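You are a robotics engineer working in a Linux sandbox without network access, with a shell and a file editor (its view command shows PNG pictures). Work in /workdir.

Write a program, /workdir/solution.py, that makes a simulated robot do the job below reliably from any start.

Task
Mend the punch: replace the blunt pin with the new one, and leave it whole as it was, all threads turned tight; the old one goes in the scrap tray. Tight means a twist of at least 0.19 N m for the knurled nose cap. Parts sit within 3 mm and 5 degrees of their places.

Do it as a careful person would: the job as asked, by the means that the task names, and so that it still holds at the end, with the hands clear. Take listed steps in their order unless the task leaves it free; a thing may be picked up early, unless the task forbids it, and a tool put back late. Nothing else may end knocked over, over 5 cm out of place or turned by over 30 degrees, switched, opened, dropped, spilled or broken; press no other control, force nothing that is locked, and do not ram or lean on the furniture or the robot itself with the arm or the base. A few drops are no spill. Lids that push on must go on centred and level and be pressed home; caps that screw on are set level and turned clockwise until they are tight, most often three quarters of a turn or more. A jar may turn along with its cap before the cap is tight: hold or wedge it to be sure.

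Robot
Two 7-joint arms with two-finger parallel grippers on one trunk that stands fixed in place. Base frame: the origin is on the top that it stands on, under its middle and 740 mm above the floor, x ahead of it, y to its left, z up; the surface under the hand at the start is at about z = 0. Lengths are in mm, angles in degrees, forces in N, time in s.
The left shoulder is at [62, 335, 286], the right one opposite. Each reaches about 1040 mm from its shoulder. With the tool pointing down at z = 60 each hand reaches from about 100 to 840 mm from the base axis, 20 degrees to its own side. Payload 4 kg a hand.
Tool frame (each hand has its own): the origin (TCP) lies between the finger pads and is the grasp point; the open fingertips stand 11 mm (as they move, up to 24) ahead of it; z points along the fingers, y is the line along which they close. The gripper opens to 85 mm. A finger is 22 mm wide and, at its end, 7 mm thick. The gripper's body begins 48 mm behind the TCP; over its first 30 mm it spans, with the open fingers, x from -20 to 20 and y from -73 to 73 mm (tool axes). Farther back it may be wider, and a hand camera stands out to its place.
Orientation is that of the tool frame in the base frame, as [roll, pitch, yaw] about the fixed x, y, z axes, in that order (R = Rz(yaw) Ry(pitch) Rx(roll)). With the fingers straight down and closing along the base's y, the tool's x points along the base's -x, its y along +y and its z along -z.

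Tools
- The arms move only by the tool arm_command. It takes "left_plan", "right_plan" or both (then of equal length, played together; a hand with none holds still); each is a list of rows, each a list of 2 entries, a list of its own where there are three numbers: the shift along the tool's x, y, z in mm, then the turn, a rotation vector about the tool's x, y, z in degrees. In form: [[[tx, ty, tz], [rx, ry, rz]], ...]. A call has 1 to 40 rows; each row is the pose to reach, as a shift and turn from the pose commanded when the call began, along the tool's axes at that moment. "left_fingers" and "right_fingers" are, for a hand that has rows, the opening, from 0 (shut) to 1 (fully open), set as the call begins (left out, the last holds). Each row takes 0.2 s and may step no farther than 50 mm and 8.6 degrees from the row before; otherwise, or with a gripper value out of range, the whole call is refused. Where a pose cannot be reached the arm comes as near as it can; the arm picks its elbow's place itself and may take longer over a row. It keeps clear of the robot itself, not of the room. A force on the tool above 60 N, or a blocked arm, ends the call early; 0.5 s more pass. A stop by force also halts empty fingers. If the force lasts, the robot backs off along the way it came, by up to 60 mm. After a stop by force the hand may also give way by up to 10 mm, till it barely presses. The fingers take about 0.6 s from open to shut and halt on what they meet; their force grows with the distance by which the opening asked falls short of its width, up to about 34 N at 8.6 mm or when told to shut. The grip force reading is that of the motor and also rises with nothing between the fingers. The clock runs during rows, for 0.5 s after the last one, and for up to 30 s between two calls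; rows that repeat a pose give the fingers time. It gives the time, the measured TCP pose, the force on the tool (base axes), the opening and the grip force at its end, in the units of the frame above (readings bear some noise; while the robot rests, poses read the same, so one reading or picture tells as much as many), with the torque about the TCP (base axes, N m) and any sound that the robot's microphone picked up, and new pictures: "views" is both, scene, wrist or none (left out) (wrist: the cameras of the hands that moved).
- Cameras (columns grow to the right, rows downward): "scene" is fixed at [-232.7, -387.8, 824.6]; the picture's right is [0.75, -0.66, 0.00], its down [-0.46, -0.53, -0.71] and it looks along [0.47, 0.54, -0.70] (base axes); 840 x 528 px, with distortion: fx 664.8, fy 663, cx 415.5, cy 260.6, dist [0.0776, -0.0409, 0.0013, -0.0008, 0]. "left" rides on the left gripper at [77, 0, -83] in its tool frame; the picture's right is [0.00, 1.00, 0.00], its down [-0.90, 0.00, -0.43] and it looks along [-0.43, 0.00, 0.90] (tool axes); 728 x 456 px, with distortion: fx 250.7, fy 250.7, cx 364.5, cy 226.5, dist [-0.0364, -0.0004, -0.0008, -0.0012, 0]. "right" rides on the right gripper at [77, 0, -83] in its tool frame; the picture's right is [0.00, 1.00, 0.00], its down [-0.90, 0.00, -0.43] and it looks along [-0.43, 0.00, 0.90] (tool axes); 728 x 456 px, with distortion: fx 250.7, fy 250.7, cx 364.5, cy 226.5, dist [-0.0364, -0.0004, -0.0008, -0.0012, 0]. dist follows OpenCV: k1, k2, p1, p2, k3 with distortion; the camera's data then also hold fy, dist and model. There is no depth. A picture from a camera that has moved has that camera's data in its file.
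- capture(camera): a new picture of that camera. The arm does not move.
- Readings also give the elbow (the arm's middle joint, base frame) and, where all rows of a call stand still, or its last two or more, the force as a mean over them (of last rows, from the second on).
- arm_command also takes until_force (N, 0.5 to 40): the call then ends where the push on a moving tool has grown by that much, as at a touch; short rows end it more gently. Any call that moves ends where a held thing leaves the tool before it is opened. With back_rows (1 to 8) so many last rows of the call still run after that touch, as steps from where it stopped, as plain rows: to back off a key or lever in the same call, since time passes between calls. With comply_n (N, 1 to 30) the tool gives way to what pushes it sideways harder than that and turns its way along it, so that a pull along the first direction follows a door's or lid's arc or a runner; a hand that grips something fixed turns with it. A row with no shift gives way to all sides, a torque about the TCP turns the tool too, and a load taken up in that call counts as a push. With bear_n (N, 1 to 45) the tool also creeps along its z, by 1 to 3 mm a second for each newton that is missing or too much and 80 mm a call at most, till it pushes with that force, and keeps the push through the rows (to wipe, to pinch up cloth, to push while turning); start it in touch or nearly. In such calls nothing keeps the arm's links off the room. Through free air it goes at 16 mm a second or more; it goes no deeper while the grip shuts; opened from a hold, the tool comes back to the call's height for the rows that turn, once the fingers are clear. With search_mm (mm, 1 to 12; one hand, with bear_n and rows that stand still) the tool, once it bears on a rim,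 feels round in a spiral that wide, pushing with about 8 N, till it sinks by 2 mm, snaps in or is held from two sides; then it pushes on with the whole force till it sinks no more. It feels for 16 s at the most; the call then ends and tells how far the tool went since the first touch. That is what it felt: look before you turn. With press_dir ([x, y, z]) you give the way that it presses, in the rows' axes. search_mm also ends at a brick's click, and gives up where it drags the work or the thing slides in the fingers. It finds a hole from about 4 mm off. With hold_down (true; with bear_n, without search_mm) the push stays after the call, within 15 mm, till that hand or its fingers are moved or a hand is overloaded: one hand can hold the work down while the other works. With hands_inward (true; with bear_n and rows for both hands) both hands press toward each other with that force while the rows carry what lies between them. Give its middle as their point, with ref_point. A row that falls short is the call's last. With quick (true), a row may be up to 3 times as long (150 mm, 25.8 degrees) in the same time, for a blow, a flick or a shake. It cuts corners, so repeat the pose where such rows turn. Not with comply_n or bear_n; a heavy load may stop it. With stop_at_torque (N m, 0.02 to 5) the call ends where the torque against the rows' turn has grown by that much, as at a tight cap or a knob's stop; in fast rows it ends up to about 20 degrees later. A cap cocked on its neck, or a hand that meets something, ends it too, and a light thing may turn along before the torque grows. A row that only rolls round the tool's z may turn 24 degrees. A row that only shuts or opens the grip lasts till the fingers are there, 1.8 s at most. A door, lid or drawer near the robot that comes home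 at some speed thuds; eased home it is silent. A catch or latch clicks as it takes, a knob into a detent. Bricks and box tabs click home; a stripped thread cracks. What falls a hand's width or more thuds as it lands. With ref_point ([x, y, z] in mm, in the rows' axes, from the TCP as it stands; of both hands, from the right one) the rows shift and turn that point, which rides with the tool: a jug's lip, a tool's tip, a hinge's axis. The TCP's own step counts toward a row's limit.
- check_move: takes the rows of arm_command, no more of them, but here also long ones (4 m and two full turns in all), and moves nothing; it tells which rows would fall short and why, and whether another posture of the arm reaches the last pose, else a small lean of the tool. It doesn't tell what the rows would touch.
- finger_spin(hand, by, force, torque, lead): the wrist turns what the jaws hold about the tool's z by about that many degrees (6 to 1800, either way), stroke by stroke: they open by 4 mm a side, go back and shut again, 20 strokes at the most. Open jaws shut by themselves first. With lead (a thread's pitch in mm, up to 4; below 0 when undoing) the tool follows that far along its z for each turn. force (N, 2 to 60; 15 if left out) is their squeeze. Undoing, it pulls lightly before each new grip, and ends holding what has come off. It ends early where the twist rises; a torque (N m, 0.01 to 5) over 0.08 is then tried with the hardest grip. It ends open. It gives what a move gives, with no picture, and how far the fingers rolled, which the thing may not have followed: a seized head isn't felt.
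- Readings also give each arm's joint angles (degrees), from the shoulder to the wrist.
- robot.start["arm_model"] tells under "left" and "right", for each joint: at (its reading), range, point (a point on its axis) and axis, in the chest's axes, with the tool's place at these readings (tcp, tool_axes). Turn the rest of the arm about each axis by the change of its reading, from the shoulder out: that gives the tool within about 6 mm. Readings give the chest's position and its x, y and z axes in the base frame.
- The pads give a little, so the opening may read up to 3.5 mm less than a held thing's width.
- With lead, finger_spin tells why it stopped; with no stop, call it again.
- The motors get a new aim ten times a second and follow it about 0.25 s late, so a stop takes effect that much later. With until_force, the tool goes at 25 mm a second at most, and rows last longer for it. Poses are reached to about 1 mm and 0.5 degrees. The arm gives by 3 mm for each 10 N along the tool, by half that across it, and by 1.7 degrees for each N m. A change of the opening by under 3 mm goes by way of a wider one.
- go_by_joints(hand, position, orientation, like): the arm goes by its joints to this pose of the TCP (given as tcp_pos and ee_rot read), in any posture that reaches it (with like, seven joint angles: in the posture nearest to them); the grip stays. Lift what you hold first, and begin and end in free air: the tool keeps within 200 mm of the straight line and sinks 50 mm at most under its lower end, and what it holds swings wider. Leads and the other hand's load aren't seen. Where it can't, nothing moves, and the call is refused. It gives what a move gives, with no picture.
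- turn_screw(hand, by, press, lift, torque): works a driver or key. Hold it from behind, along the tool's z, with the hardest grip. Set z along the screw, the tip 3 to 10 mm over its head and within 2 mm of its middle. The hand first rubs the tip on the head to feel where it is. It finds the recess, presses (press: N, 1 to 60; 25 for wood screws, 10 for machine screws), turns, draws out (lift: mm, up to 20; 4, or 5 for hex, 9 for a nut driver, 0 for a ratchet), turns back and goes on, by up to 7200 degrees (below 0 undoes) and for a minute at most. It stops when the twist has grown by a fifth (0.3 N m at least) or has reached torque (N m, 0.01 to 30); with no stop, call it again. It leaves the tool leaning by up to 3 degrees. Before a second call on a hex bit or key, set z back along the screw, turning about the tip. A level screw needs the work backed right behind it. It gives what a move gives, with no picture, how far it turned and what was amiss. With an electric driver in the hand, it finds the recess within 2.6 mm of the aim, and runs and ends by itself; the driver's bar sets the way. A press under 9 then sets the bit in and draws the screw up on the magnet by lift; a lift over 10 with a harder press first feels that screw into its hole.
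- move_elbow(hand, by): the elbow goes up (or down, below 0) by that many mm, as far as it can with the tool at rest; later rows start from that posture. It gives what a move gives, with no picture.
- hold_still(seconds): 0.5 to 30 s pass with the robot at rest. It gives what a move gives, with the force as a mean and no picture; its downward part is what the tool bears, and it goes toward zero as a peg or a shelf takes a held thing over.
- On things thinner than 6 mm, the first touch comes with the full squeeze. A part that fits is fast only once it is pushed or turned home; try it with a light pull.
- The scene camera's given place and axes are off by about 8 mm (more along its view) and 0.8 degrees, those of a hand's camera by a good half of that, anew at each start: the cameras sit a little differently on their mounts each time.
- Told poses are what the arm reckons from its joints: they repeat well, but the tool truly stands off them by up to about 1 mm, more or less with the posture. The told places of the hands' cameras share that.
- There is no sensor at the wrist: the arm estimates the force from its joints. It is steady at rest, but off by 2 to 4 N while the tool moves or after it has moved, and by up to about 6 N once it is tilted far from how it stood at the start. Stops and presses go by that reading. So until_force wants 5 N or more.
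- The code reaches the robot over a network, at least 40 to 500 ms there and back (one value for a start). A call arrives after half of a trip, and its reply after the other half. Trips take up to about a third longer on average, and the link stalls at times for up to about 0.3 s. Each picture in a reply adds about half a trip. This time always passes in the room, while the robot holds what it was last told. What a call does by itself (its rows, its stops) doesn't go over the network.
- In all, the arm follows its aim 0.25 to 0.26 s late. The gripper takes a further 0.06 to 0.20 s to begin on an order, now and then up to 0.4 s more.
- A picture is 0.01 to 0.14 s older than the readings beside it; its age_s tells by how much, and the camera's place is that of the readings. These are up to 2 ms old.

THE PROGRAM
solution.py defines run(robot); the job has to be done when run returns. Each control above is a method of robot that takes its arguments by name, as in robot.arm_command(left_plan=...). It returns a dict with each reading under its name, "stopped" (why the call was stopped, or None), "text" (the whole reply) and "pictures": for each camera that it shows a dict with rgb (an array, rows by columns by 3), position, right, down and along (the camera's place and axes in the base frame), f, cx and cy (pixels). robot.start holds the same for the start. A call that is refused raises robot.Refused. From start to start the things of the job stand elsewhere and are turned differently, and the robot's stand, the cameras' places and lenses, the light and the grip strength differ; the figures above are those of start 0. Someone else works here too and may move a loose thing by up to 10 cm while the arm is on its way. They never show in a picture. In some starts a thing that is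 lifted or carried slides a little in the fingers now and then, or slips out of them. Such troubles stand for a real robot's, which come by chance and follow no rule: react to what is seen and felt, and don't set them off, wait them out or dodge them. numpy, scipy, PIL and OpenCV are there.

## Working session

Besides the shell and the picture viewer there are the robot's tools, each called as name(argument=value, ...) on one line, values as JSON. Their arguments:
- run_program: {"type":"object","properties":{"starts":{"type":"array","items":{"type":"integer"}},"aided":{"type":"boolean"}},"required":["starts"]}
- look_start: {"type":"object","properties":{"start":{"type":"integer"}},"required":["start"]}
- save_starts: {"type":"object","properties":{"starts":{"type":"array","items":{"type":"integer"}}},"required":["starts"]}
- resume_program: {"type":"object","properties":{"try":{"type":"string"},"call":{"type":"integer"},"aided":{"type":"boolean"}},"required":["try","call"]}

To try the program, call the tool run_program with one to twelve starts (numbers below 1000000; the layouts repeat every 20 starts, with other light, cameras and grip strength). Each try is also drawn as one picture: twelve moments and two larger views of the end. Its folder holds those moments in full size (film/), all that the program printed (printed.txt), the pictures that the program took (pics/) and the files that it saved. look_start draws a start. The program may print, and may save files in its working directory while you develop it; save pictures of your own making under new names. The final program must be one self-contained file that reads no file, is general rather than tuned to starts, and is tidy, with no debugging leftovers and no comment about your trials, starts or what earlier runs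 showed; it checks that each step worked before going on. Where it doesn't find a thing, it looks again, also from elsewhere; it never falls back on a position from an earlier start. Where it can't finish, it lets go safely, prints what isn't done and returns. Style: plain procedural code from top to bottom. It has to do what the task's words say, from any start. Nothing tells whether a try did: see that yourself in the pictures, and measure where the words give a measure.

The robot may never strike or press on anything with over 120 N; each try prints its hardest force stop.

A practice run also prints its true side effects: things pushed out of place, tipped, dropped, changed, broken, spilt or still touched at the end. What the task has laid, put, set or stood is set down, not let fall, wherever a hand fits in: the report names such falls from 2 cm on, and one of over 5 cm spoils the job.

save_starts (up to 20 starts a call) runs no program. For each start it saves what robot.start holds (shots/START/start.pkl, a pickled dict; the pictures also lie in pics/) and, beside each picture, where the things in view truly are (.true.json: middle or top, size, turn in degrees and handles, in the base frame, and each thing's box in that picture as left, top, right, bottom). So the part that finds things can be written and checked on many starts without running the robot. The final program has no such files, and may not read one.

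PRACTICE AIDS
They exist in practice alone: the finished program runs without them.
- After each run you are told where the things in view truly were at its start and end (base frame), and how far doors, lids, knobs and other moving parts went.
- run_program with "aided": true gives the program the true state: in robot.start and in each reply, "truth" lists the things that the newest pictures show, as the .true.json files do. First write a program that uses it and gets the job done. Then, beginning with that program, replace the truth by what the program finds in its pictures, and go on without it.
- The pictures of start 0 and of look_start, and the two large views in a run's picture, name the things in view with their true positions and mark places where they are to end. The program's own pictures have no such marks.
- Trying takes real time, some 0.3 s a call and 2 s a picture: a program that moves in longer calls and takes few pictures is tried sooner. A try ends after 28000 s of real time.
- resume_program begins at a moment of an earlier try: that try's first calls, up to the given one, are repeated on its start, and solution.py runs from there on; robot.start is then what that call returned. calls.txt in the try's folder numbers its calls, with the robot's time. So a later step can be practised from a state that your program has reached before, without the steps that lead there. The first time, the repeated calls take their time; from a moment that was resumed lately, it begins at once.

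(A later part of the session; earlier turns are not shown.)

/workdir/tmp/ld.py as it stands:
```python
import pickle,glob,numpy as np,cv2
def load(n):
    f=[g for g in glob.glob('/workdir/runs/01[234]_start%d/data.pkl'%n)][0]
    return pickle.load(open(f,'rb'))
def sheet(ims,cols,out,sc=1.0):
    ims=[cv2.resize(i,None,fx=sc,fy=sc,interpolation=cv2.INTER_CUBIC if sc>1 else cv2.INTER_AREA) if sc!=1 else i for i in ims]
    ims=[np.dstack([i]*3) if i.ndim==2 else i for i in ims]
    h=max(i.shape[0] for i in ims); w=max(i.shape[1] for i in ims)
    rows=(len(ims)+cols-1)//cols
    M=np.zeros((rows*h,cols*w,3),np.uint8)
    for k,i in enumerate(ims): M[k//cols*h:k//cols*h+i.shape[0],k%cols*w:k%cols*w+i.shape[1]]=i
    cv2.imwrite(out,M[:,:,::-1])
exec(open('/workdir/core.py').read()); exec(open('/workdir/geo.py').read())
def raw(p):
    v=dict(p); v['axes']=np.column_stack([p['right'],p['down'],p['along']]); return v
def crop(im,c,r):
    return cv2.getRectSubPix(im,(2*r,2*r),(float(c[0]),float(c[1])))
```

```bash
cd /workdir; cat src/50_look.py src/dev.py
```

```text
# ---------------------------------------------------------------- looking

def take_picture():
    hand = state["hand"]
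    reply = state["robot"].capture(camera=hand)
    note_picture(hand, reply)  # dev
    return dict(new_view(hand, reply["pictures"][hand], finger_gap()), idx=len(DEV["meta"]) - 1)  # dev
    return new_view(hand, reply["pictures"][hand], finger_gap())


def look():
    return read_view(take_picture())


def pictures_round(point, offsets):
    """Pictures of a point from up to three sides, with the TCP at some offsets toward the camera's side."""
    hand, pictures = state["hand"], []
    outward = bearing(point - SHOULDER[hand])
    for side in (100.0, 0.0, -100.0):
        for offset in offsets:
            options = [(0.3 * height + 0.4 * abs(swing), hand, at(point, height) + offset * heading(outward + side + swing), outward + side + swing, 0.0, 0.0 * UP)
                       for height in (178.0, 215.0, 270.0, 340.0) for swing in (0.0, -20.0, 20.0)]
            if approach(ranked(options, finger_gap())):
                pictures.append(take_picture())
    return pictures


def views_round(point, offset=20.0):
    """Views of a point from several sides; from the other hand if the working one is empty and doesn't get them."""
    views = [read_view(picture) for picture in pictures_round(point, (offset,))]
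    other = next(hand for hand in HANDS if hand != state["hand"])
    if len(views) < 2 and not state["held"] and apart(point, SHOULDER[other]) < 680.0:
        use_hand(other)
        views = [read_view(picture) for picture in pictures_round(point, (offset,))]
    return views


def calibrate():
    """Find how the working hand's camera sits on its mount, and where this arm meets the punch's axis."""
    hand, pictures = state["hand"], []
    state["mount"][hand] = np.zeros(6)
    for offsets in ((-55.0, 5.0), (-80.0, -25.0)):
        pictures += pictures_round(state["punch"][0], offsets)
        fit = fit_mount(pictures, state["punch"][0])
        note('calibrate', hand, len(pictures), fit, truth_of('cap'))  # dev
        if fit:
            state["mount"][hand], state["punch by"][hand] = fit[0], fit[1:]
            state["pictures"] += pictures
            return
    raise Stuck("the screws of the punch's plate don't show")


def sweep(places):
    """Pictures from high over the working hand's side of the table, at (x, y to that side, lean)."""
    pictures = []
    for x, y, lean in places:
        glide(np.array([x, SIDE[state["hand"]] * y, 350.0]), 0.0, lean)
        pictures.append(take_picture())
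    return pictures


def survey():
    """Look over the table with both hands, and find the punch and the tray."""
    for hand in HANDS:
        state["hand"] = hand
        set_fingers(85.0)
        glide(at(aim()[0], max(aim()[0][2], 350.0)))
    for hand in HANDS if measured("left")[0][1] + measured("right")[0][1] > 0 else HANDS[::-1]:
        state["hand"] = hand
        go_home()
    for places in (((480, 260, 0), (480, 20, 25), (420, 20, 0), (240, 20, 0), (280, 260, 0)), ((560, 260, 25), (560, 60, 0), (330, 60, 15), (330, 330, -10))):
        for hand in HANDS:
            state["hand"] = hand
            pictures = sweep(places)
            state["hue"].setdefault(hand, table_hue(pictures))
            state["pictures"] += pictures
            glide(np.array([450.0, SIDE[hand] * 300.0, 350.0]), 0.0, 0.0)
        views = [read_view(picture) for picture in state["pictures"]]
        punch, state["tray"] = find_punch(views), find_tray(views, MAP_CENTRE, MAP_HALF)
        if punch is not None and state["tray"]:
            state["punch"] = punch, state["tray"][1]
            return views
    raise Stuck("the punch or the scrap tray isn't in sight")


def seated(name, rise=0.0):
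    """The pose of a part that is set on the punch."""
    return at(state["punch"][0], PARTS[name]["seat"] + rise), UP


def on_punch(name):
    return name in state["poses"] and apart(state["poses"][name][0], state["punch"][0]) < 8.0


def in_tray(name):
    """Whether both ends of a part are inside the scrap tray and low down."""
    ends = along_part(name, *state["poses"][name])
    return within(ends, state["tray"], 66.0, 51.0).all() and ends[:, 2].max() < 27.0


def find_on_punch(name, views):
    """Note how high a part shows on the punch's axis, taking it as seated where in doubt; False if it doesn't show."""
    shifts = np.array(list(itertools.product((-1.2, 0.0, 1.2), (-1.2, 0.0, 1.2), np.arange(-3.0, 30.0, 0.5))))
    scores = match(name, views, seated(name)[0] + shifts, UP) - 0.1 * (shifts[:, 2] > 5.0)
    rise, shown = shifts[scores.argmax(), 2], scores.max() > (0.33 if "pin" in name else 0.5)
    note('on punch', name, scores.max(), rise, truth_of(name))  # dev
    if shown:
        state["poses"][name] = seated(name, rise if rise > 5.0 else 0.0)
    return shown


def loose_parts():
    return [name for name in state["poses"] if not on_punch(name) and not in_tray(name)]


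def missing(name, view):
    """Whether a picture shows that a loose part has gone from its place."""
    middle, axis = state["poses"][name]
    shown = sample(view["free"], outline(name, view, middle[None], axis[None])[0]).mean() > 0.9
    if not shown or apart(middle, view["position"]) > 260.0 or not in_sight(middle, view["position"], name):
        return False
    score = match(name, [view], grid(middle, 5.0, 0.8, middle[2]).reshape(-1, 3), axis).max()
    note('  still', name, score, truth_of(name))  # dev
    return score < 0.35


def all_in_place(view):
    """Check the loose parts against a picture and search for those that have gone; False if any had."""
    gone = [(name, state["poses"].pop(name)[0]) for name in loose_parts() if missing(name, view)]
    for name, near in gone:
        search(name, near)
    return not gone


def search(name, near):
    """Find a part that isn't where it was: round a point first, then farther and farther off."""
    state["poses"].pop(name, None)
    if not state["held"]:
        set_fingers(85.0)
    punch, tried = state["punch"][0], []
    spots = [punch] + [punch + reach * heading(angle) for reach in (230.0, 460.0) for angle in (90.0, -90.0, 0.0, 45.0, -45.0, 135.0, -135.0)]
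    for spot in [at(near, 0.0)] + [spot for spot in spots if spot[0] > -30.0 and apart(spot, near) > 60.0]:
        views = views_round(spot)
        if dev_search(name, views, spot): return  # dev
        seat_free = not any(on_punch(other) and PARTS[other]["seat"] == PARTS[name]["seat"] for other in PARTS)
        if views and seat_free and apart(spot, punch) < 90.0 and find_on_punch(name, views):
            return
        for fit in sightings(name, views, spot, 300.0)[:2] if views else []:
            note('sighting', name, fit, truth_of(name))  # dev
            if fit[0] < 0.5 or any(apart(fit[1], other[1]) < 20.0 for other in tried):
                continue
            if apart(fit[1], spot) > 70.0:
                closer = views_round(fit[1])
                fit = (sightings(name, closer, fit[1], 60.0) + [(0.0, *fit[1:])])[0] if len(closer) > 1 else fit
                note('  closer', name, fit, truth_of(name))  # dev
            tried.append(fit)
            if fit[0] > 0.72:
                state["poses"][name] = fit[1:]
                return
    best = max(tried, key=lambda fit: fit[0], default=[0.0])
    if best[0] < 0.55:
        raise Stuck("the %s isn't in sight" % name)
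    state["poses"][name] = best[1:]


def check_tray():
    """Look at the tray from where the hand is; False if it has been moved."""
    middle, turn = state["tray"]
    seen = find_tray([look()], middle, 45.0)
    return bool(seen) and apart(seen[0], middle) < 16.0 and abs(wrap(2.0 * (seen[1] - turn))) < 30.0


def locate_tray():
    """Find the tray anew from above."""
    for spot in (state["tray"][0], (state["tray"][0] + state["punch"][0]) / 2.0):
        seen = find_tray(views_round(spot, -40.0), state["tray"][0], 210.0)
        if seen:
            state["tray"] = seen
            return
    raise Stuck("the scrap tray isn't in sight")




# ---------------------------------------------------------------- dev only
import pickle, time
TRUE = {"cap": "knurled nose cap", "bush": "bronze guide bush", "spring": "green die spring", "old pin": "blunt pin", "new pin": "new pin", "tray": "scrap tray"}
DEV = {"truth": {}, "meta": [], "on": True, "t0": time.process_time()}

def short(x):
    if isinstance(x, np.ndarray): return '[' + ' '.join(short(v) for v in x) + ']'
    if isinstance(x, (float, np.floating)): return ('%.2f' if abs(x) < 3 else '%.1f') % x
    if isinstance(x, (list, tuple)): return '(' + ' '.join(short(v) for v in x) + ')'
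    return str(x)

def note(*a):
    line = ' '.join(short(x) for x in a)
    if DEV["on"]:
        with open('log.txt', 'a') as f: print('%.0f/%.0f' % (state["reply"]["clock"], time.process_time() - DEV["t0"]), line, file=f)
    elif DEV.get("echo"): print(line)

def truth_of(name):
    t = DEV["truth"].get(TRUE[name])
    return 'TRUE %s tilt %s yaw %s' % (t["centre"], t.get("tilt"), t.get("yaw")) if t else ''

def note_move(hand, poses, options):
    r = state["reply"]; p, a = measured(hand)
    extra = [l for l in r['text'].split('\n') if not l.startswith(('left_', 'right_', 'chest', 'clock', 'left joints', 'right joints'))]
    note('  mv', hand[0], poses[-1][0], np.round(yaw_and_lean(a)).astype(int), 'e', p - poses[-1][0], 'F', np.array(r[hand + '_contact_force']), 'Tz', r[hand + '_wrist_torque'][2], 'g', r[hand + '_finger_gap'],
         'j', np.round(r[hand + '_joint angles']).astype(int), {k: v for k, v in options.items() if k != 'press_dir'} or '', extra or '')

def note_picture(hand, reply):
    DEV["truth"] = {t["name"]: t for t in reply.get("truth", []) if "centre" in t}
    v = new_view(hand, reply["pictures"][hand], finger_gap()); v.pop("rgb")
    v.update(truth=DEV["truth"], clock=state["reply"]["clock"], st={k: pickle.loads(pickle.dumps(state.get(k))) for k in ("held", "poses", "hue", "mount", "punch", "tray")})
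    DEV["meta"].append(v)
    pickle.dump(DEV["meta"], open('meta.pkl', 'wb'))
    note('  pic', len(DEV["meta"]) - 1, *( [state["held"][0], 'believed', held_pose()[0], truth_of(state["held"][0])] if state["held"] else []))

import random, json, os
DEV.update(json.load(open('/workdir/tmp/dev.json')) if os.path.exists('/workdir/tmp/dev.json') else {})
DEV.update(rng=random.Random(), carry=None, drops={}, seen={})

def dev_steps(steps):
    if DEV.get("skip tighten"): steps = steps[:-1]
    return steps

def dev_drop(poses, options):
    """Let the held part fall at a random distance along its carry."""
    if not state["held"]:
        DEV["carry"] = None
        return
    name = state["held"][0]
    if DEV["carry"] is None:
        chance = DEV.get("drop", 0) if DEV["drops"].get(name, 0) < DEV.get("drops each", 2) else 0
        DEV["carry"] = DEV["rng"].uniform(25, 330) if DEV["rng"].random() < chance else 1e9
    if 'bear_n' in options: return
    hand = state["hand"]; at_ = state["aim"][hand][0]
    for i, (p, _) in enumerate(poses):
        DEV["carry"] -= np.linalg.norm(p - at_); at_ = p
        if DEV["carry"] < 0:
            DEV["drops"][name] = DEV["drops"].get(name, 0) + 1
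            if i > 1:
                state["reply"] = state["robot"].arm_command(**{hand + "_plan": as_rows(poses[:i - 1])}, **options)
                state["aim"][hand] = measured(hand) if state["reply"]["stopped"] else poses[i - 2]
                if state["reply"]["stopped"]: DEV["carry"] = 1e9; return
            rest = poses[max(i - 1, 0):][:4]
            state["reply"] = state["robot"].arm_command(**{hand + "_plan": as_rows(rest), hand + "_fingers": (state["width"] + 5) / 85})
            state["aim"][hand] = measured(hand)
            note('INJECTED drop', name, held_pose()[0])
            raise Dropped()

def dev_offset(name):
    r = DEV.get("offset", 0)
    o = r * heading(aim()[1]) * DEV["rng"].choice((-1, 1)) * DEV["rng"].uniform(0.6, 1.0)
    if r: note('OFFSET', name, o)
    return o


def dev_search(name, views, spot):
    """Record a search."""
    idx = [v["idx"] for v in views]
    t = next((DEV["meta"][i]["truth"][TRUE[name]] for i in idx[::-1] if TRUE[name] in DEV["meta"][i]["truth"]), None)
    note('SEARCH', name, spot, idx, t and (t["centre"], t["tilt"], t["yaw"]))
    DEV.setdefault("searches", []).append(dict(name=name, spot=spot, idx=idx, truth=t, poses=dict(state["poses"]), punch=state["punch"], tray=state["tray"], held=state["held"], mid=True))
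    pickle.dump(DEV["searches"], open('searches.pkl', 'wb'))
    np.savez_compressed('room.npz', room=state["room"], bare=state["bare"]) if len(DEV["searches"]) <= 2 else None
    return False
```

```bash
cd /workdir; cat src/60_job.py
```

```text
# ---------------------------------------------------------------- taking parts

def grasp_position(name, offset, width, axes):
    """Where the TCP must be for the pads to close on a place along a part as it rests, clear of the ground."""
    middle, axis = state["poses"][name]
    point = middle + offset * axis
    headroom = (point[2] - floor_height(point) - 1.5 - 11.0 * abs(axes[2, 0])) / -axes[2, 2]
    return point - (fingertip(width) - min(PARTS[name]["bite"], headroom)) * axes[:, 2]


def on_collar(name, position, axes):
    """Whether the pads would meet a pin's collar."""
    middle, axis = state["poses"][name]
    local = (middle - 17.0 * axis + np.linspace(-9.0, 9.0, 3)[:, None] * np.cross(axis, axes[:, 1]) - position) @ axes
    return "pin" in name and ((np.abs(local[:, 0]) < 12.5) & (local[:, 2] < fingertip(12.0) + 2.0)).any()


def upright_lean(name, axis):
    """The lean that stands a part upright whose axis is given in the tool frame; the spring and the bush have no top."""
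    if abs(axis[1]) > 0.7:
        return 110.0
    lean = math.degrees(math.atan2(axis[0], -axis[2]))
    return wrap(2.0 * (lean - 20.0)) / 2.0 + 20.0 if name in ("spring", "bush") else lean


def level_lean(name, axis):
    """The lean that lays a part level whose axis is given in the tool frame."""
    return wrap(2.0 * (upright_lean(name, axis) + 70.0)) / 2.0 + 20.0


def lean_price(lean):
    """The price of having to set a part down at a lean."""
    return 0.7 * abs(lean) if -47.0 <= lean <= 68.0 else 200.0


def stack_top():
    """The height of the punch with what is on it."""
    return max([76.0] + [state["poses"][name][0][2] + PARTS[name]["length"] / 2.0 for name in state["poses"] if on_punch(name)])


def way_in(position, axes, direction, gap, top=0.0):
    """The shift along a direction that takes the hand from a pose to above all loose parts, and above a given top."""
    return direction * max(0.0, max(SAFE_HEIGHT, top + 16.0) - position[2] - hang(axes, gap)) / direction[2]


def grasp_options(name, width):
    """Ways to take a part: from any side if it stands; across it if it lies, or by its ends if the width is its length.

    A grasp is dear if the part must be laid down again before it can be stood upright, or if it is like one that failed.
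    """
    part, axis, loose = PARTS[name], state["poses"][name][1], not on_punch(name)
    yaws = YAWS if abs(axis[2]) > 0.9 else bearing(axis) + np.array([0.0, 180.0]) + 90.0 * (width == part["length"] != part["width"])
    leans = LEANS if loose else (-40.0, -25.0) if name == "old pin" else (0.0,)
    offsets = part["grips"][:1] if not loose else (0.0,) if width != part["width"] else part["grips"]
    target, options = state["tray" if name == "old pin" else "punch"][0], []
    for yaw, lean, offset in itertools.product(yaws, leans, offsets):
        axes = tool_axes(yaw, lean)
        position, upright, level = grasp_position(name, offset, width, axes), upright_lean(name, axes.T @ axis), level_lean(name, axes.T @ axis)
        if on_collar(name, position, axes):
            continue
        cost = lean_price(level * 0.7) + abs(offset) if name == "old pin" else min(lean_price(upright), 150.0 + lean_price(level)) + 8.0 * offsets.index(offset)
        cost += 0.3 * abs(lean) + sum(40.0 * ((axes.T @ failed).trace() > 2.7) for failed in state["failed"])
        if loose and not in_sight(state["poses"][name][0], position + axes @ CAMERA, name):
            cost += 40.0
        way = way_in(position, axes, -axes[:, 2], width + 16.0, 0.0 if loose else stack_top())
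        for hand in HANDS if loose else [state["main"]]:
            onward = min(300.0, strain(hand, at(target, 120.0), tool_axes(bearing(target - SHOULDER[hand]), 0.0)))
            options.append((cost + onward + turning_cost(hand, yaw), hand, position, yaw, lean, way))
    return options


def reach_part(name):
    """Go to the way in of the best grasp and set the fingers; narrow openings and the part's ends come last. The grasp and its width."""
    part = PARTS[name]
    ways = [(part["width"], 16.0), (part["width"], 8.0)]
    if "pin" not in name and abs(state["poses"][name][1][2]) < 0.3:
        ways += [(part["length"], 16.0), (part["length"], 8.0)]
    for width, spare in ways:
        chosen = approach(ranked(grasp_options(name, width), width + spare, name))
        if chosen:
            set_fingers(width + spare)
            return *chosen, width
    raise Stuck("the %s can't be reached" % name)


def follow(name, position, yaw):
    """Look at a loose part again and carry a grasp along with its exact pose; None if it or another has been moved."""
    view, (middle, axis) = look(), state["poses"][name]
    if in_sight(middle, view["position"], name) and not confirm_part(name, view, 12.0):
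        search(name, middle)
        return None
    if not all_in_place(view):
        return None
    spin = wrap(bearing(state["poses"][name][1]) - bearing(axis))
    return state["poses"][name][0] + Rotation.from_euler("z", spin, degrees=True).apply(position - middle), yaw + spin


def grip(name, width):
    """Shut the fingers on a part and note how it sits in them; False if they met something else."""
    position, axes = measured(state["hand"])
    set_fingers(0.0)
    if abs(finger_gap() - width) > 3.5:
        return False
    middle, axis = state["poses"].pop(name)
    axis = unit(axes.T @ axis * ([1.0, 0.0, 1.0] if width == PARTS[name]["width"] else [0.0, 1.0, 0.0]))
    if (tool_axes(0.0, upright_lean(name, axis)) @ axis)[2] < -0.5:
        axis = -axis
    state["held"], state["width"], state["failed"] = (name, axes.T @ (middle - position) * [1.0, 0.0, 1.0], axis), width, []
    return True


def held_pose():
    """The held part's pose in the base frame."""
    position, axes = measured(state["hand"])
    return position + axes @ state["held"][1], axes @ state["held"][2]


def draw_off():
    """Draw the held part straight up off the punch."""
    name = state["held"][0]
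    if not move(aim()[0] + (stack_top() + 18.0 - along_part(name, *held_pose())[:, 2].min()) * UP, step=4.0, until_force=25):
        raise Stuck("the %s doesn't come off the punch" % name)


def back_off():
    """Draw the hand back along its own axis to above the loose parts."""
    position, axes = state["aim"][state["hand"]]
    way = way_in(position, axes, -axes[:, 2], finger_gap())
    move(position - max(45.0, np.linalg.norm(way)) * axes[:, 2], step=20.0)


def pick(name):
    """Take a part from the punch or the table; False if it wasn't as expected, in which case it has been found anew."""
    loose = not on_punch(name)
    position, yaw, lean, width = reach_part(name)
    opening = finger_gap()
    if loose:
        grasp = follow(name, position, yaw)
        if not grasp:
            return False
        position, yaw = grasp
    axes = tool_axes(yaw, lean)
    glide(position + axes[:, 2] * ((aim()[0] - position) @ axes[:, 2]), yaw, lean)
    if feel_to(position):
        if loose and lean >= 0.0 and in_sight(state["poses"][name][0], position + axes @ CAMERA, name):
            confirm_part(name, look(), 3.0)
        if grip(name, width):
            if loose:
                move(aim()[0] + 8.0 * UP, step=4.0)
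                back_off()
            else:
                draw_off()
            return True
    state["failed"].append(axes)
    set_fingers(opening)
    back_off()
    search(name, state["poses"][name][0])
    return False


# ---------------------------------------------------------------- putting parts down

def let_go():
    """Open the fingers, note where the part was left, and draw back."""
    name = state["held"][0]
    state["poses"][name], state["held"] = held_pose(), None
    set_fingers(state["width"] + 16.0)
    back_off()


def setting(point, yaw, lean):
    """The TCP's pose and way in with which the held part comes down on the ground with its middle over a point."""
    axes = tool_axes(yaw, lean)
    position = at(point - axes @ state["held"][1], floor_height(point) - hang(axes, state["width"]))
    return position, yaw, lean, way_in(position, axes, UP, state["width"])


def set_down(position):
    """Lower the held part to a position until it is borne, and let go; False if it met something higher up."""
    feel_to(position + 12.0 * UP)
    move(position - 8.0 * UP, step=2.0, until_force=6)
    if aim()[0][2] > position[2] + 14.0:
        return False
    let_go()
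    return True


def parking_spots():
    """Bare spots of the table with their prices: near the punch, but well away from the robot and all other things."""
    punch, others = state["punch"][0], [state["poses"][name][0] for name in loose_parts()]
    spots = grid(punch, 300.0, 20.0, 0.0).reshape(-1, 3)
    bare = ndimage.minimum_filter(ndimage.uniform_filter(state["bare"], 3), 13)[map_cells(spots)[:2]] > 0.5
    rooms = np.minimum(solid_clearance(spots + 5.0 * UP), room_clearance(spots + 5.0 * UP))
    for spot, room in zip(spots[bare & (rooms > 45.0)], rooms[bare & (rooms > 45.0)]):
        crowding = sum(max(0.0, 120.0 - apart(spot, other)) for other in others) + max(0.0, 170.0 - apart(spot, state["tray"][0]))
        yield 0.15 * apart(spot, punch) + 0.5 * (crowding + max(0.0, 80.0 - room) + max(0.0, 190.0 - spot[0])), spot


def parking_options():
    """Ways to put the held part on the table: upright if the hand can lean so, or else lying so that a leaning grasp can follow."""
    hand, (name, _, axis) = state["hand"], state["held"]
    places = itertools.product(sorted(parking_spots(), key=lambda entry: entry[0])[:80], YAWS[::3])
    if lean_price(upright_lean(name, axis)) < 100.0:
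        return [(price + turning_cost(hand, yaw), hand, *setting(spot, yaw, upright_lean(name, axis))) for (price, spot), yaw in places]
    lean = level_lean(name, axis)
    grasps = ranked([(price, hand, at(spot, 32.0), yaw, -25.0, -90.0 * tool_axes(yaw, -25.0)[:, 2]) for (price, spot), yaw in places], PARTS[name]["opening"])
    return [(price, hand, *setting(spot, yaw - bearing(tool_axes(0.0, lean) @ axis), lean)) for price, _, spot, yaw, *_ in grasps]


def set_aside():
    """Put the held part on a bare spot of the table, and see that it stays there."""
    name = state["held"][0]
    for _ in range(4):
        chosen = approach(ranked(parking_options(), state["width"] + 16.0))
        if not chosen:
            break
        if not all_in_place(look()):
            continue
        if set_down(chosen[0]):
            state["poses"][name] = settled(name, *state["poses"][name])
            if not confirm_part(name, look(), 8.0):
                search(name, state["poses"][name][0])
            return
        state["bare"][map_cells(grid(held_pose()[0], 8.0, 4.0, 0.0).reshape(-1, 3))[:2]] = 0.0
    raise Stuck("there is no room to set the %s down" % name)


def scrap():
    """Lay the held pin in the tray, as flat as the tray's rim lets the hand come."""
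    hand, (name, _, axis) = state["hand"], state["held"]
    level = level_lean(name, axis)
    for _ in range(4):
        middle, turn = state["tray"]
        options = [(20.0 * abs(math.sin(math.radians(swing))) + 0.5 * abs(level + tilt) + 0.1 * abs(tilt), hand, *setting(middle, turn + swing, level + tilt))
                   for swing in YAWS for tilt in (-28.0, -15.0, 0.0, 15.0, 28.0)]
        chosen = approach(ranked(options, PARTS[name]["opening"], load=True))
        if not chosen:
            return set_aside()
        if check_tray() and set_down(chosen[0]):
            score, *pose = best_near(name, [look()], state["poses"][name][0])[1]
            state["poses"][name] = pose
            note('in tray', score, pose, truth_of(name))  # dev
            if score < 0.7 or not in_tray(name):
                search(name, middle)
            return
        locate_tray()
    raise Stuck("the scrap tray doesn't stay in place")


def fit():
    """Set the held part on the punch, feeling for its seat; set it aside if it is held the wrong way for that."""
    hand, (name, middle, axis) = state["hand"], state["held"]
    lean, seat = upright_lean(name, axis), seated(name)[0]
    way = (max(stack_top() + 12.0, SAFE_HEIGHT) + PARTS[name]["length"] / 2.0 - seat[2]) * UP
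    options = [(turning_cost(hand, yaw), hand, seat + 6.0 * UP - tool_axes(yaw, lean) @ middle, yaw, lean, way) for yaw in YAWS]
    stack = {other: state["poses"].pop(other) for other in list(state["poses"]) if on_punch(other)}
    best = ranked(options, PARTS[name]["opening"]) if lean_price(lean) < 100.0 else []
    state["poses"].update(stack)
    chosen = approach(best)
    if not chosen:
        return set_aside()
    look()  # dev
    position = chosen[0] - 6.0 * UP
    position = position + dev_offset(name)  # dev
    glide(at(position, aim()[0][2]))
    move(position - 6.0 * UP, step=3.0, until_force=7)
    if aim()[0][2] > position[2] + 9.0:
        down = state["aim"][hand][1].T @ -UP
        play([state["aim"][hand]] * 3, bear_n=6, search_mm=5, press_dir=down.tolist())
    note('fit', name, aim()[0] - position)  # dev
    if aim()[0][2] > position[2] + 14.0:
        if name == "cap" and aim()[0][2] > position[2] + 40.0:
            state["held"] = name, middle, -axis
        draw_off()
        return set_aside()
    let_go()
    if not find_on_punch(name, [look()]):
        search(name, seat)


# ---------------------------------------------------------------- the cap's thread

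def cap_height():
    """The TCP's height for turning the cap where it now is on its thread."""
    return grasp_position("cap", PARTS["cap"]["grips"][0], PARTS["cap"]["width"], tool_axes(0.0, 0.0))[2]


def cap_rise():
    """How far the cap stands over the place where its thread begins."""
    return state["poses"]["cap"][0][2] - PARTS["cap"]["seat"]


def reach_cap(side):
    """Bring the main hand's open fingers round the cap, rolled to one end of a stroke."""
    hand = state["main"]
    use_hand(hand)
    outward, position = bearing(state["punch"][0] - SHOULDER[hand]), at(state["punch"][0], cap_height())
    options = [(abs(shift), hand, position, outward + shift + side * STROKE / 2.0, 0.0, (180.0 - position[2]) * UP) for shift in (0.0, 30.0, -30.0)]
    if not approach(ranked(options, PARTS["cap"]["opening"], "cap")):
        raise Stuck("the cap can't be reached")
    set_fingers(PARTS["cap"]["opening"])
    glide(at(position, 165.0))
    if not feel_to(position):
        raise Stuck("something is in the way of the cap")


def turn_cap(angle, pace, shift, **options):
    """Grip the cap, turn it and then pull or press a little; False if the turn was stopped."""
    yaw = aim()[1]
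    free = roll(angle, pace, aim()[0][2] + shift, 0.0, **options)
    if abs(finger_gap() - PARTS["cap"]["width"]) > 3.5:
        raise Stuck("the fingers don't meet the cap")
    state["poses"]["cap"] = seated("cap", np.clip(cap_rise() + THREAD_PITCH * wrap(aim()[1] - yaw) / 360.0, -THREAD_LENGTH, 0.0))
    return free


def roll_back(yaw):
    """Let go of the cap and roll back to the beginning of a stroke."""
    roll(wrap(yaw - aim()[1]) + 0.01, height=cap_height(), gap=PARTS["cap"]["opening"])
    if apart(measured(state["hand"])[0], state["punch"][0]) > 1.2:
        glide(at(state["punch"][0], cap_height()), yaw, 0.0)


def unscrew_cap():
    """Turn the cap off stroke by stroke, until a light pull lifts it, and draw it off."""
    reach_cap(-1.0)
    yaw = aim()[1]
    for stroke in range(22):
        before = measured(state["hand"])[0][2]
        turn_cap(STROKE, 12.0 if stroke == 0 else 22.0, 5.0 if stroke >= 7 else 0.0)
        if measured(state["hand"])[0][2] - before > 3.4:
            state["poses"]["cap"] = seated("cap", cap_rise() + 4.0)
            if grip("cap", PARTS["cap"]["width"]):
                draw_off()
                return True
        roll_back(yaw)
    raise Stuck("the cap doesn't come loose")


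def twist():
    """The torque with which the cap resists being turned clockwise, as read."""
    return state["reply"][state["hand"] + "_wrist_torque"][2]


def tighten():
    """Turn the cap on in small steps; True if it bore a twist that shows it tight."""
    set_fingers(0.0)
    rest = twist()
    for _ in range(14):
        roll(-1.5)
        if twist() - rest > TIGHT_TWIST + 0.1:
            break
    loaded = twist()
    set_fingers(PARTS["cap"]["opening"])
    note('tight', rest, loaded, twist())  # dev
    return loaded - twist() > TIGHT_TWIST


def screw_cap_on():
    """Run the cap down, slowly toward the end of its thread, tighten it, and see that it is down."""
    reach_cap(1.0)
    yaw = aim()[1]
    for stroke in range(20):
        to_go = cap_rise() + THREAD_LENGTH
        free = turn_cap(-STROKE, 22.0 if to_go > 1.0 else 6.0, -1.0, stop_at_torque=0.3)
        note('turned', stroke, free, to_go, twist())  # dev
        roll_back(yaw)
        if (not free or to_go < 0.1) and tighten():
            back_off()
            scores = match("cap", [look()], np.array([seated("cap", -THREAD_LENGTH - 1.0)[0], seated("cap")[0]]), UP)
            note('down', scores, truth_of('cap'))  # dev
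            if stroke < 6 and scores[0] < scores[1]:
                raise Stuck("the cap has jammed high on its thread")
            return
    raise Stuck("the cap doesn't come tight")


# ---------------------------------------------------------------- the job

def choose_hand():
    """The hand that reaches both the punch and the tray most easily."""
    punch, (tray, turn) = state["punch"][0], state["tray"]

    def price(hand):
        laying = min(strain(hand, at(tray, 45.0), tool_axes(turn + end, 22.0)) for end in (0.0, 180.0))
        return strain(hand, at(punch, 105.0), tool_axes(bearing(punch - SHOULDER[hand]), 0.0)) + laying + 0.1 * apart(punch, SHOULDER[hand])

    return min(HANDS, key=price)


def prepare():
    """Find everything, choose the hand that does the work, and stow the other."""
    views = survey()
    state["main"] = choose_hand()
    state["hand"] = next(hand for hand in HANDS if hand != state["main"])
    stow()
    state["hand"] = state["main"]
    state["poses"] = {name: seated(name) for name in ("old pin", "cap")}
    map_room(views, 0.0)
    use_hand(state["main"])
    views = [read_view(picture) for picture in state["pictures"]]
    own = [view for view in views if view["hand"] == state["main"]]
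    state["tray"] = find_tray(own, state["tray"][0], 60.0) or state["tray"]
    state["poses"] = {name: seated(name, -THREAD_LENGTH * (name == "cap")) for name in ("old pin", "spring", "bush", "cap")}
    map_room(views, 130.0)
    dev_search("new pin", own, state["punch"][0])  # dev
    fits = sightings("new pin", own, state["punch"][0], 420.0)
    note('first sight', fits[:2], truth_of("new pin"))  # dev
    if fits and fits[0][0] > 0.8:
        state["poses"]["new pin"] = fits[0][1:]
    else:
        search("new pin", fits[0][1] if fits else state["punch"][0])
    map_room(views, 0.0)


def off_punch(name):
    return not on_punch(name)


def on_seat(name):
    return on_punch(name) and state["poses"][name][0][2] < PARTS[name]["seat"] + 5.0


def transfer(name, put, done):
    """Take a part and put it down until it is seen to be where it belongs; after a drop, find it and go on."""
    near = state["punch"][0]
    for _ in range(10):
        if name not in state["poses"]:
            search(name, near)
        if done(name):
            return
        try:
            if unscrew_cap() if name == "cap" and on_punch(name) and cap_rise() < -4.0 else pick(name):
                put()
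        except Dropped:
            near, state["held"] = held_pose()[0], None
            note('DROPPED', name, near)  # dev
    raise Stuck("the %s doesn't get where it belongs" % name)


def give_up():
    """Set down what is held and raise the hand."""
    try:
        if state["held"]:
            set_aside()
    except (Stuck, Dropped, state["robot"].Refused):
        pass
    if state["held"]:
        state["held"] = None
        feel_to(at(aim()[0], 25.0))
    set_fingers(60.0)
    move(at(aim()[0], max(aim()[0][2], 300.0)))


def run(robot):
    state.clear()
    state.update(robot=robot, reply=robot.start, hand="left", held=None, failed=[], pictures=[], poses={}, hue={}, mount={})
    state.update({"aim": {hand: measured(hand) for hand in HANDS}, "punch by": {}})
    steps = [("find the punch, the tray and the new pin", prepare)]
    steps += [("take the %s off" % name, functools.partial(transfer, name, set_aside, off_punch)) for name in ("cap", "bush", "spring")]
    steps += [("scrap the old pin", functools.partial(transfer, "old pin", scrap, in_tray))]
    steps += [("fit the %s" % name, functools.partial(transfer, name, fit, on_seat)) for name in ("new pin", "spring", "bush", "cap")]
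    steps += [("tighten the cap", screw_cap_on)]
    steps = dev_steps(steps)  # dev
    for number, (label, step) in enumerate(steps):
        note('=====', label)  # dev
        try:
            step()
        except (Stuck, robot.Refused) as trouble:
            note('STUCK', trouble)  # dev
            if DEV.get("go on"): give_up(); continue  # dev
            print("Stopped: %s. Not done: %s." % (trouble, "; ".join(label for label, _ in steps[number:])))
            return give_up()
    glide(at(aim()[0], 260.0))
    print("The punch is mended and the old pin is in the scrap tray.")
```

```bash
cd /workdir; cat tmp/ev.sh; cat tmp/rl.py; cat tmp/t9.py; cat tmp/t8.py; ls runs/023_start59; bash tmp/ev.sh runs/023_start59 170 | head -150
```

```text
#!/bin/bash
# short event view of a run's log
grep -v '  mv\|  pic\|  still\|  elbow\|approach\|route\|turned\| tray (\|true pose' /workdir/runs/$1/log.txt | sed 's/ yaw -\?[0-9.]*$//; s/^\([0-9]*\)\/[0-9]*/\1/' | cut -c1-${2:-150}
import pickle,glob,sys,numpy as np,cv2
sys.path.insert(0,'/workdir/tmp')
from ld import sheet,crop
exec(open('/workdir/solution.py').read())
DEV['on']=False
def loadrun(r):
    d=glob.glob('/workdir/runs/'+r)[0]
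    M=pickle.load(open(d+'/meta.pkl','rb'))
    fs=[f for f in sorted(glob.glob(d+'/pics/*.png'),key=lambda f:int(f.split('/')[-1].split('_')[0])) if not f.split('/')[-1].startswith('000')]
    for m,f in zip(M,fs[-len(M):]):
        m['file']=f; m['st']['hue']=M[-1]['st']['hue']; m['st']['mount']=M[-1]['st']['mount']
    return M
def getview(m):
    state.update(m['st']); v=dict(m); v['rgb']=cv2.imread(m['file'])[:,:,::-1].copy(); return read_view(v)
def draw(v,name,foot,axis,sc=1,im=None,col=(0,255,0)):
    if im is None: im=cv2.resize(v['rgb'],None,fx=sc,fy=sc,interpolation=cv2.INTER_CUBIC)
    for p in project(v,outline(name,foot,axis,v['position'])[0]):
        cv2.circle(im,(int(round((p[0]+.5)*sc-.5)),int(round((p[1]+.5)*sc-.5))),0 if sc<3 else 1,col,-1)
    return im
def tpose(m,name):
    t=m['truth'].get(TRUE[name]); return t
exec(open('/workdir/tmp/rl.py').read())
for f in sorted(glob.glob('/workdir/tmp/case_*.pkl')):
    name,st=pickle.load(open(f,'rb')); state.update(st); state.update(failed=[]); state['main']=state['hand']=choose_hand(); state['aim']={h:(np.array([300.,0,200]),tool_axes(0,0)) for h in HANDS}
    p=PARTS[name]; print(f[-8:-4],name,short(state['poses'][name]),state['main'])
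    for w,sp in [(p['width'],16.),(p['width'],8.)]+([(p['length'],16.),(p['length'],8.)] if 'pin' not in name and abs(state['poses'][name][1][2])<.3 else []):
        t0=time.time(); B=ranked(grasp_options(name,w),w+sp,name)
        print('   ',w,sp,len(B),[short((b[0],b[1],b[2],wrap(b[3]),b[4])) for b in B[:2]],'%.1fs'%(time.time()-t0))
# why can't these be reached?
exec(open('/workdir/tmp/rl.py').read())
from collections import Counter
for r,k in (('31',4),('39',3),('34',6),('35',2),('32',20),('38',7),('36',9),('38',6),('32',0)):
    d=sorted(glob.glob('/workdir/runs/021_start'+r))[-1]
    S=pickle.load(open(d+'/searches.pkl','rb')); M=loadrun(d.split('/')[-1]); R=np.load(d+'/room.npz'); s=S[k]; name=s['name']
    views=[getview(M[i]) for i in s['idx']]
    state.update(poses={n:(f+a*PARTS[n]['length']/2,a) for n,(f,a) in s['poses'].items()},punch=s['punch'],tray=s['tray'],room=R['room'],bare=R['bare'],held=None)
    F=sightings(name,views,s['spot'],240.0); state['poses'][name]=F[0][1:]
    print(r,k,name,short(F[0]),'punch',short(s['punch']),'tray',short(s['tray']))
    pickle.dump((name,{k:state[k] for k in ('poses','punch','tray','room','bare','held')}),open('/workdir/tmp/case_%s_%d.pkl'%(r,k),'wb'))
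calls.txt
film
film.png
log.txt
meta.pkl
pics
printed.txt
room.npz
searches.pkl
solution.pygrep: /workdir/runs/runs/023_start59/log.txt: No such file or directory
```

```bash
cd /workdir; bash tmp/ev.sh 023_start59 190 | head -120
```

```text
0 ===== find the punch, the tray and the new pin
72 calibrate left 6 ([1.88 -4.2 -6.4 -0.03 -0.12 0.28] [202.6 -70.2 0.00] 89.9) TRUE [203.0, -70.0, 94.0] tilt 0
72 SEARCH new pin [202.6 -70.2 0.00] (0 1 2 3 4 10 11 12 13 14 15) ((222.0 234.0 9.0) 95 -129.0)
72 first sight ((0.88 [222.4 233.0 8.7] [-0.96 0.25 -0.10]) (0.85 [222.1 233.8 8.7] [-0.96 0.26 -0.10])) TRUE [222.0, 234.0, 9.0] tilt 95
72 ===== take the cap off
169 INJECTED drop cap [322.3 -69.7 180.9]
169 DROPPED cap [322.3 -69.7 180.9]
182 SEARCH cap [322.3 -69.7 0.00] (16 17 18) ((432.0 197.0 19.0) 90 53.0)
182 sighting cap (0.25 [244.0 -103.4 30.5] [-0.16 -0.99 0.00]) TRUE [432.0, 197.0, 19.0] tilt 90
182 sighting cap (0.15 [205.2 -27.4 41.0] [0.00 0.00 1.00]) TRUE [432.0, 197.0, 19.0] tilt 90
197 SEARCH cap [202.6 -70.2 0.00] (19 20 21) ((432.0 197.0 19.0) 90 53.0)
197 on punch cap -0.13 -3.0 TRUE [432.0, 197.0, 19.0] tilt 90
197 sighting cap (0.55 [287.6 177.2 18.5] [-0.00 -1.00 0.00]) TRUE [432.0, 197.0, 19.0] tilt 90
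220   closer cap (0.74 [287.2 158.0 21.1] [0.00 -1.00 -0.05]) TRUE [432.0, 197.0, 19.0] tilt 90
220 ===== take the bush off
252 confirm bush 1.22 [323.4 -70.2 8.0] [0.00 0.00 1.00] shift [0.60 0.00 0.00] TRUE [324.0, -70.0, 8.0] tilt 0
252 ===== take the spring off
285 confirm spring 1.18 [342.8 48.7 11.0] [0.00 0.00 1.00] shift [-0.30 -1.00 0.00] TRUE [344.0, 50.0, 11.0] tilt 0
285 ===== scrap the old pin
317 in tray 0.96 ([228.3 -308.8 14.4] [0.06 0.99 0.14]) TRUE [229.0, -306.0, 13.0] tilt 95
317 ===== fit the new pin
322 confirm new pin 1.04 [222.7 233.6 8.7] [-0.96 0.26 -0.10] shift [0.30 0.60 0.00] TRUE [222.0, 234.0, 9.0] tilt 95
336 SEARCH cap [287.2 158.0 0.00] (32 33 34) ((432.0 197.0 19.0) 90 53.0)
336 sighting cap (1.42 [430.9 195.9 18.5] [0.80 -0.60 0.00]) TRUE [432.0, 197.0, 19.0] tilt 90
359   closer cap (1.38 [431.3 195.9 18.5] [0.79 -0.61 0.00]) TRUE [432.0, 197.0, 19.0] tilt 90
367 confirm new pin 1.08 [222.1 233.9 8.7] [-0.96 0.26 -0.10] shift [-0.60 0.30 0.00] TRUE [222.0, 234.0, 9.0] tilt 95
378 STUCK there is no room to set the new pin down
388 ===== fit the spring
392 confirm spring 1.27 [344.3 49.3 11.0] [0.00 0.00 1.00] shift [1.50 0.60 0.00] TRUE [344.0, 50.0, 11.0] tilt 0
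398 confirm spring 1.20 [344.7 49.3 11.0] [0.00 0.00 1.00] shift [0.38 0.00 0.00] TRUE [344.0, 50.0, 11.0] tilt 0
408 INJECTED drop spring [202.6 -70.0 98.3]
408 DROPPED spring [202.6 -70.0 98.3]
420 SEARCH spring [202.6 -70.0 0.00] (42 43 44) ((201.0 -71.0 86.0) 0 -90.0)
420 on punch spring 0.92 -3.0 TRUE [201.0, -71.0, 86.0] tilt 0
420 ===== fit the bush
424 confirm bush 1.28 [322.8 -70.5 8.0] [0.00 0.00 1.00] shift [-0.60 -0.30 0.00] TRUE [324.0, -70.0, 8.0] tilt 0
430 confirm bush 1.26 [323.2 -70.8 8.0] [0.00 0.00 1.00] shift [0.38 -0.30 0.00] TRUE [324.0, -70.0, 8.0] tilt 0
441 fit bush [0.00 0.00 -6.0]
444 on punch bush 0.95 -3.0 TRUE [204.0, -71.0, 105.0] tilt 0
444 ===== fit the cap
453 confirm cap 1.48 [431.0 196.5 18.5] [0.79 -0.61 0.00] shift [-0.30 0.60 0.00] TRUE [432.0, 197.0, 19.0] tilt 90
481 fit cap [0.32 0.08 0.45]
484 on punch cap 0.99 1.50 TRUE [203.0, -70.0, 100.0] tilt 0
```

```bash
cd /workdir; bash tmp/ev.sh 023_start40 190 | head -150
```

```text
0 ===== find the punch, the tray and the new pin
72 calibrate left 6 ([3.1 1.60 -1.54 -0.70 -0.33 -0.51] [202.4 80.0 0.00] 90.0) TRUE [203.0, 80.0, 94.0] tilt 0
72 SEARCH new pin [202.4 80.0 0.00] (0 1 2 3 4 10 11 12 13 14 15) ((112.0 82.0 40.0) 0 -89.0)
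72 first sight ((1.10 [111.0 82.6 40.0] [0.00 0.00 1.00]) (0.63 [-32.4 -360.1 8.7] [0.62 0.78 -0.10])) TRUE [112.0, 82.0, 40.0] tilt 0
72 ===== take the cap off
168 INJECTED drop cap [322.7 80.5 106.0]
168 DROPPED cap [322.7 80.5 106.0]
180 SEARCH cap [322.7 80.5 0.00] (17 18 19) ((333.0 85.0 19.0) 90 120.0)
180 sighting cap (1.43 [332.4 84.9 18.5] [0.86 0.51 0.00]) TRUE [333.0, 85.0, 19.0] tilt 90
180 ===== take the bush off
198 INJECTED drop bush [322.3 -20.0 159.9]
198 DROPPED bush [322.3 -20.0 159.9]
212 SEARCH bush [322.3 -20.0 0.00] (20 21 22) ((271.0 42.0 11.0) 90 -86.0)
212 sighting bush (1.17 [270.2 41.5 11.0] [1.00 0.07 0.00]) TRUE [271.0, 42.0, 11.0] tilt 90
227   closer bush (1.13 [269.9 41.9 11.0] [-1.00 -0.05 0.00]) TRUE [271.0, 42.0, 11.0] tilt 90
227 ===== take the spring off
244 INJECTED drop spring [264.4 134.4 151.3]
244 DROPPED spring [264.4 134.4 151.3]
261 SEARCH spring [264.4 134.4 0.00] (26 27 28) ((379.0 190.0 10.0) 90 -149.0)
261 on punch spring 0.07 -3.0 TRUE [379.0, 190.0, 10.0] tilt 90
261 sighting spring (0.92 [377.9 189.7 10.5] [-0.54 0.84 0.00]) TRUE [379.0, 190.0, 10.0] tilt 90
286   closer spring (0.90 [378.2 190.1 10.5] [-0.51 0.86 0.00]) TRUE [379.0, 190.0, 10.0] tilt 90
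286 ===== scrap the old pin
305 INJECTED drop old pin [228.8 -160.0 143.2]
305 DROPPED old pin [228.8 -160.0 143.2]
321 SEARCH old pin [228.8 -160.0 0.00] (32 33 34) ((229.0 -34.0 9.0) 95 145.0)
321 sighting old pin (1.35 [228.5 -34.1 8.7] [-0.23 -0.97 -0.10]) TRUE [229.0, -34.0, 9.0] tilt 95
344   closer old pin (1.15 [228.5 -33.4 8.7] [-0.23 -0.97 -0.10]) TRUE [229.0, -34.0, 9.0] tilt 95
350 confirm old pin 1.04 [228.2 -34.3 8.7] [-0.25 -0.96 -0.10] shift [-0.30 -0.90 0.00] TRUE [229.0, -34.0, 9.0] tilt 95
356 confirm old pin 1.06 [227.9 -33.9 8.7] [-0.23 -0.97 -0.10] shift [-0.38 0.38 0.00] TRUE [229.0, -34.0, 9.0] tilt 95
394 in tray 1.11 ([226.3 -179.0 12.7] [0.06 -0.99 -0.10]) TRUE [228.0, -179.0, 13.0] tilt 95
394 ===== fit the new pin
400 confirm new pin 1.14 [110.4 82.0 40.0] [0.00 0.00 1.00] shift [-0.60 -0.60 0.00] TRUE [112.0, 82.0, 40.0] tilt 0
418 fit new pin [0.29 -0.59 0.10]
421 on punch new pin 0.63 -0.50 TRUE [203.0, 80.0, 97.0] tilt 0
421 ===== fit the spring
427 confirm spring 1.06 [378.2 189.8 10.5] [-0.50 0.87 0.00] shift [0.00 -0.30 0.00] TRUE [379.0, 190.0, 10.0] tilt 90
433 confirm spring 1.01 [377.5 189.9 10.5] [-0.51 0.86 0.00] shift [-0.75 0.07 0.00] TRUE [379.0, 190.0, 10.0] tilt 90
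438 STUCK there is no room to set the spring down
448 ===== fit the bush
452 confirm bush 1.07 [270.5 41.6 11.0] [-1.00 -0.05 0.00] shift [0.60 -0.30 0.00] TRUE [271.0, 42.0, 11.0] tilt 90
458 confirm bush 1.13 [270.9 41.3 11.0] [-1.00 -0.07 0.00] shift [0.38 -0.38 0.00] TRUE [271.0, 42.0, 11.0] tilt 90
463 STUCK there is no room to set the bush down
473 ===== fit the cap
476 confirm cap 1.59 [333.0 84.9 18.5] [0.86 0.51 0.00] shift [0.60 0.00 0.00] TRUE [333.0, 85.0, 19.0] tilt 90
483 confirm cap 1.23 [333.1 84.2 18.5] [0.86 0.51 0.00] shift [0.07 -0.67 0.00] TRUE [333.0, 85.0, 19.0] tilt 90
505 confirm cap 1.56 [322.8 58.6 18.5] [-0.00 -1.00 0.00] shift [-0.30 -1.30 0.00] TRUE [324.0, 59.0, 19.0] tilt 90
509 confirm cap 1.27 [323.1 58.9 18.5] [-0.02 -1.00 0.00] shift [0.30 0.30 0.00] TRUE [324.0, 59.0, 19.0] tilt 90
538 fit cap [0.76 0.09 0.98]
541 on punch cap 1.03 2.00 TRUE [203.0, 80.0, 100.0] tilt 0
```

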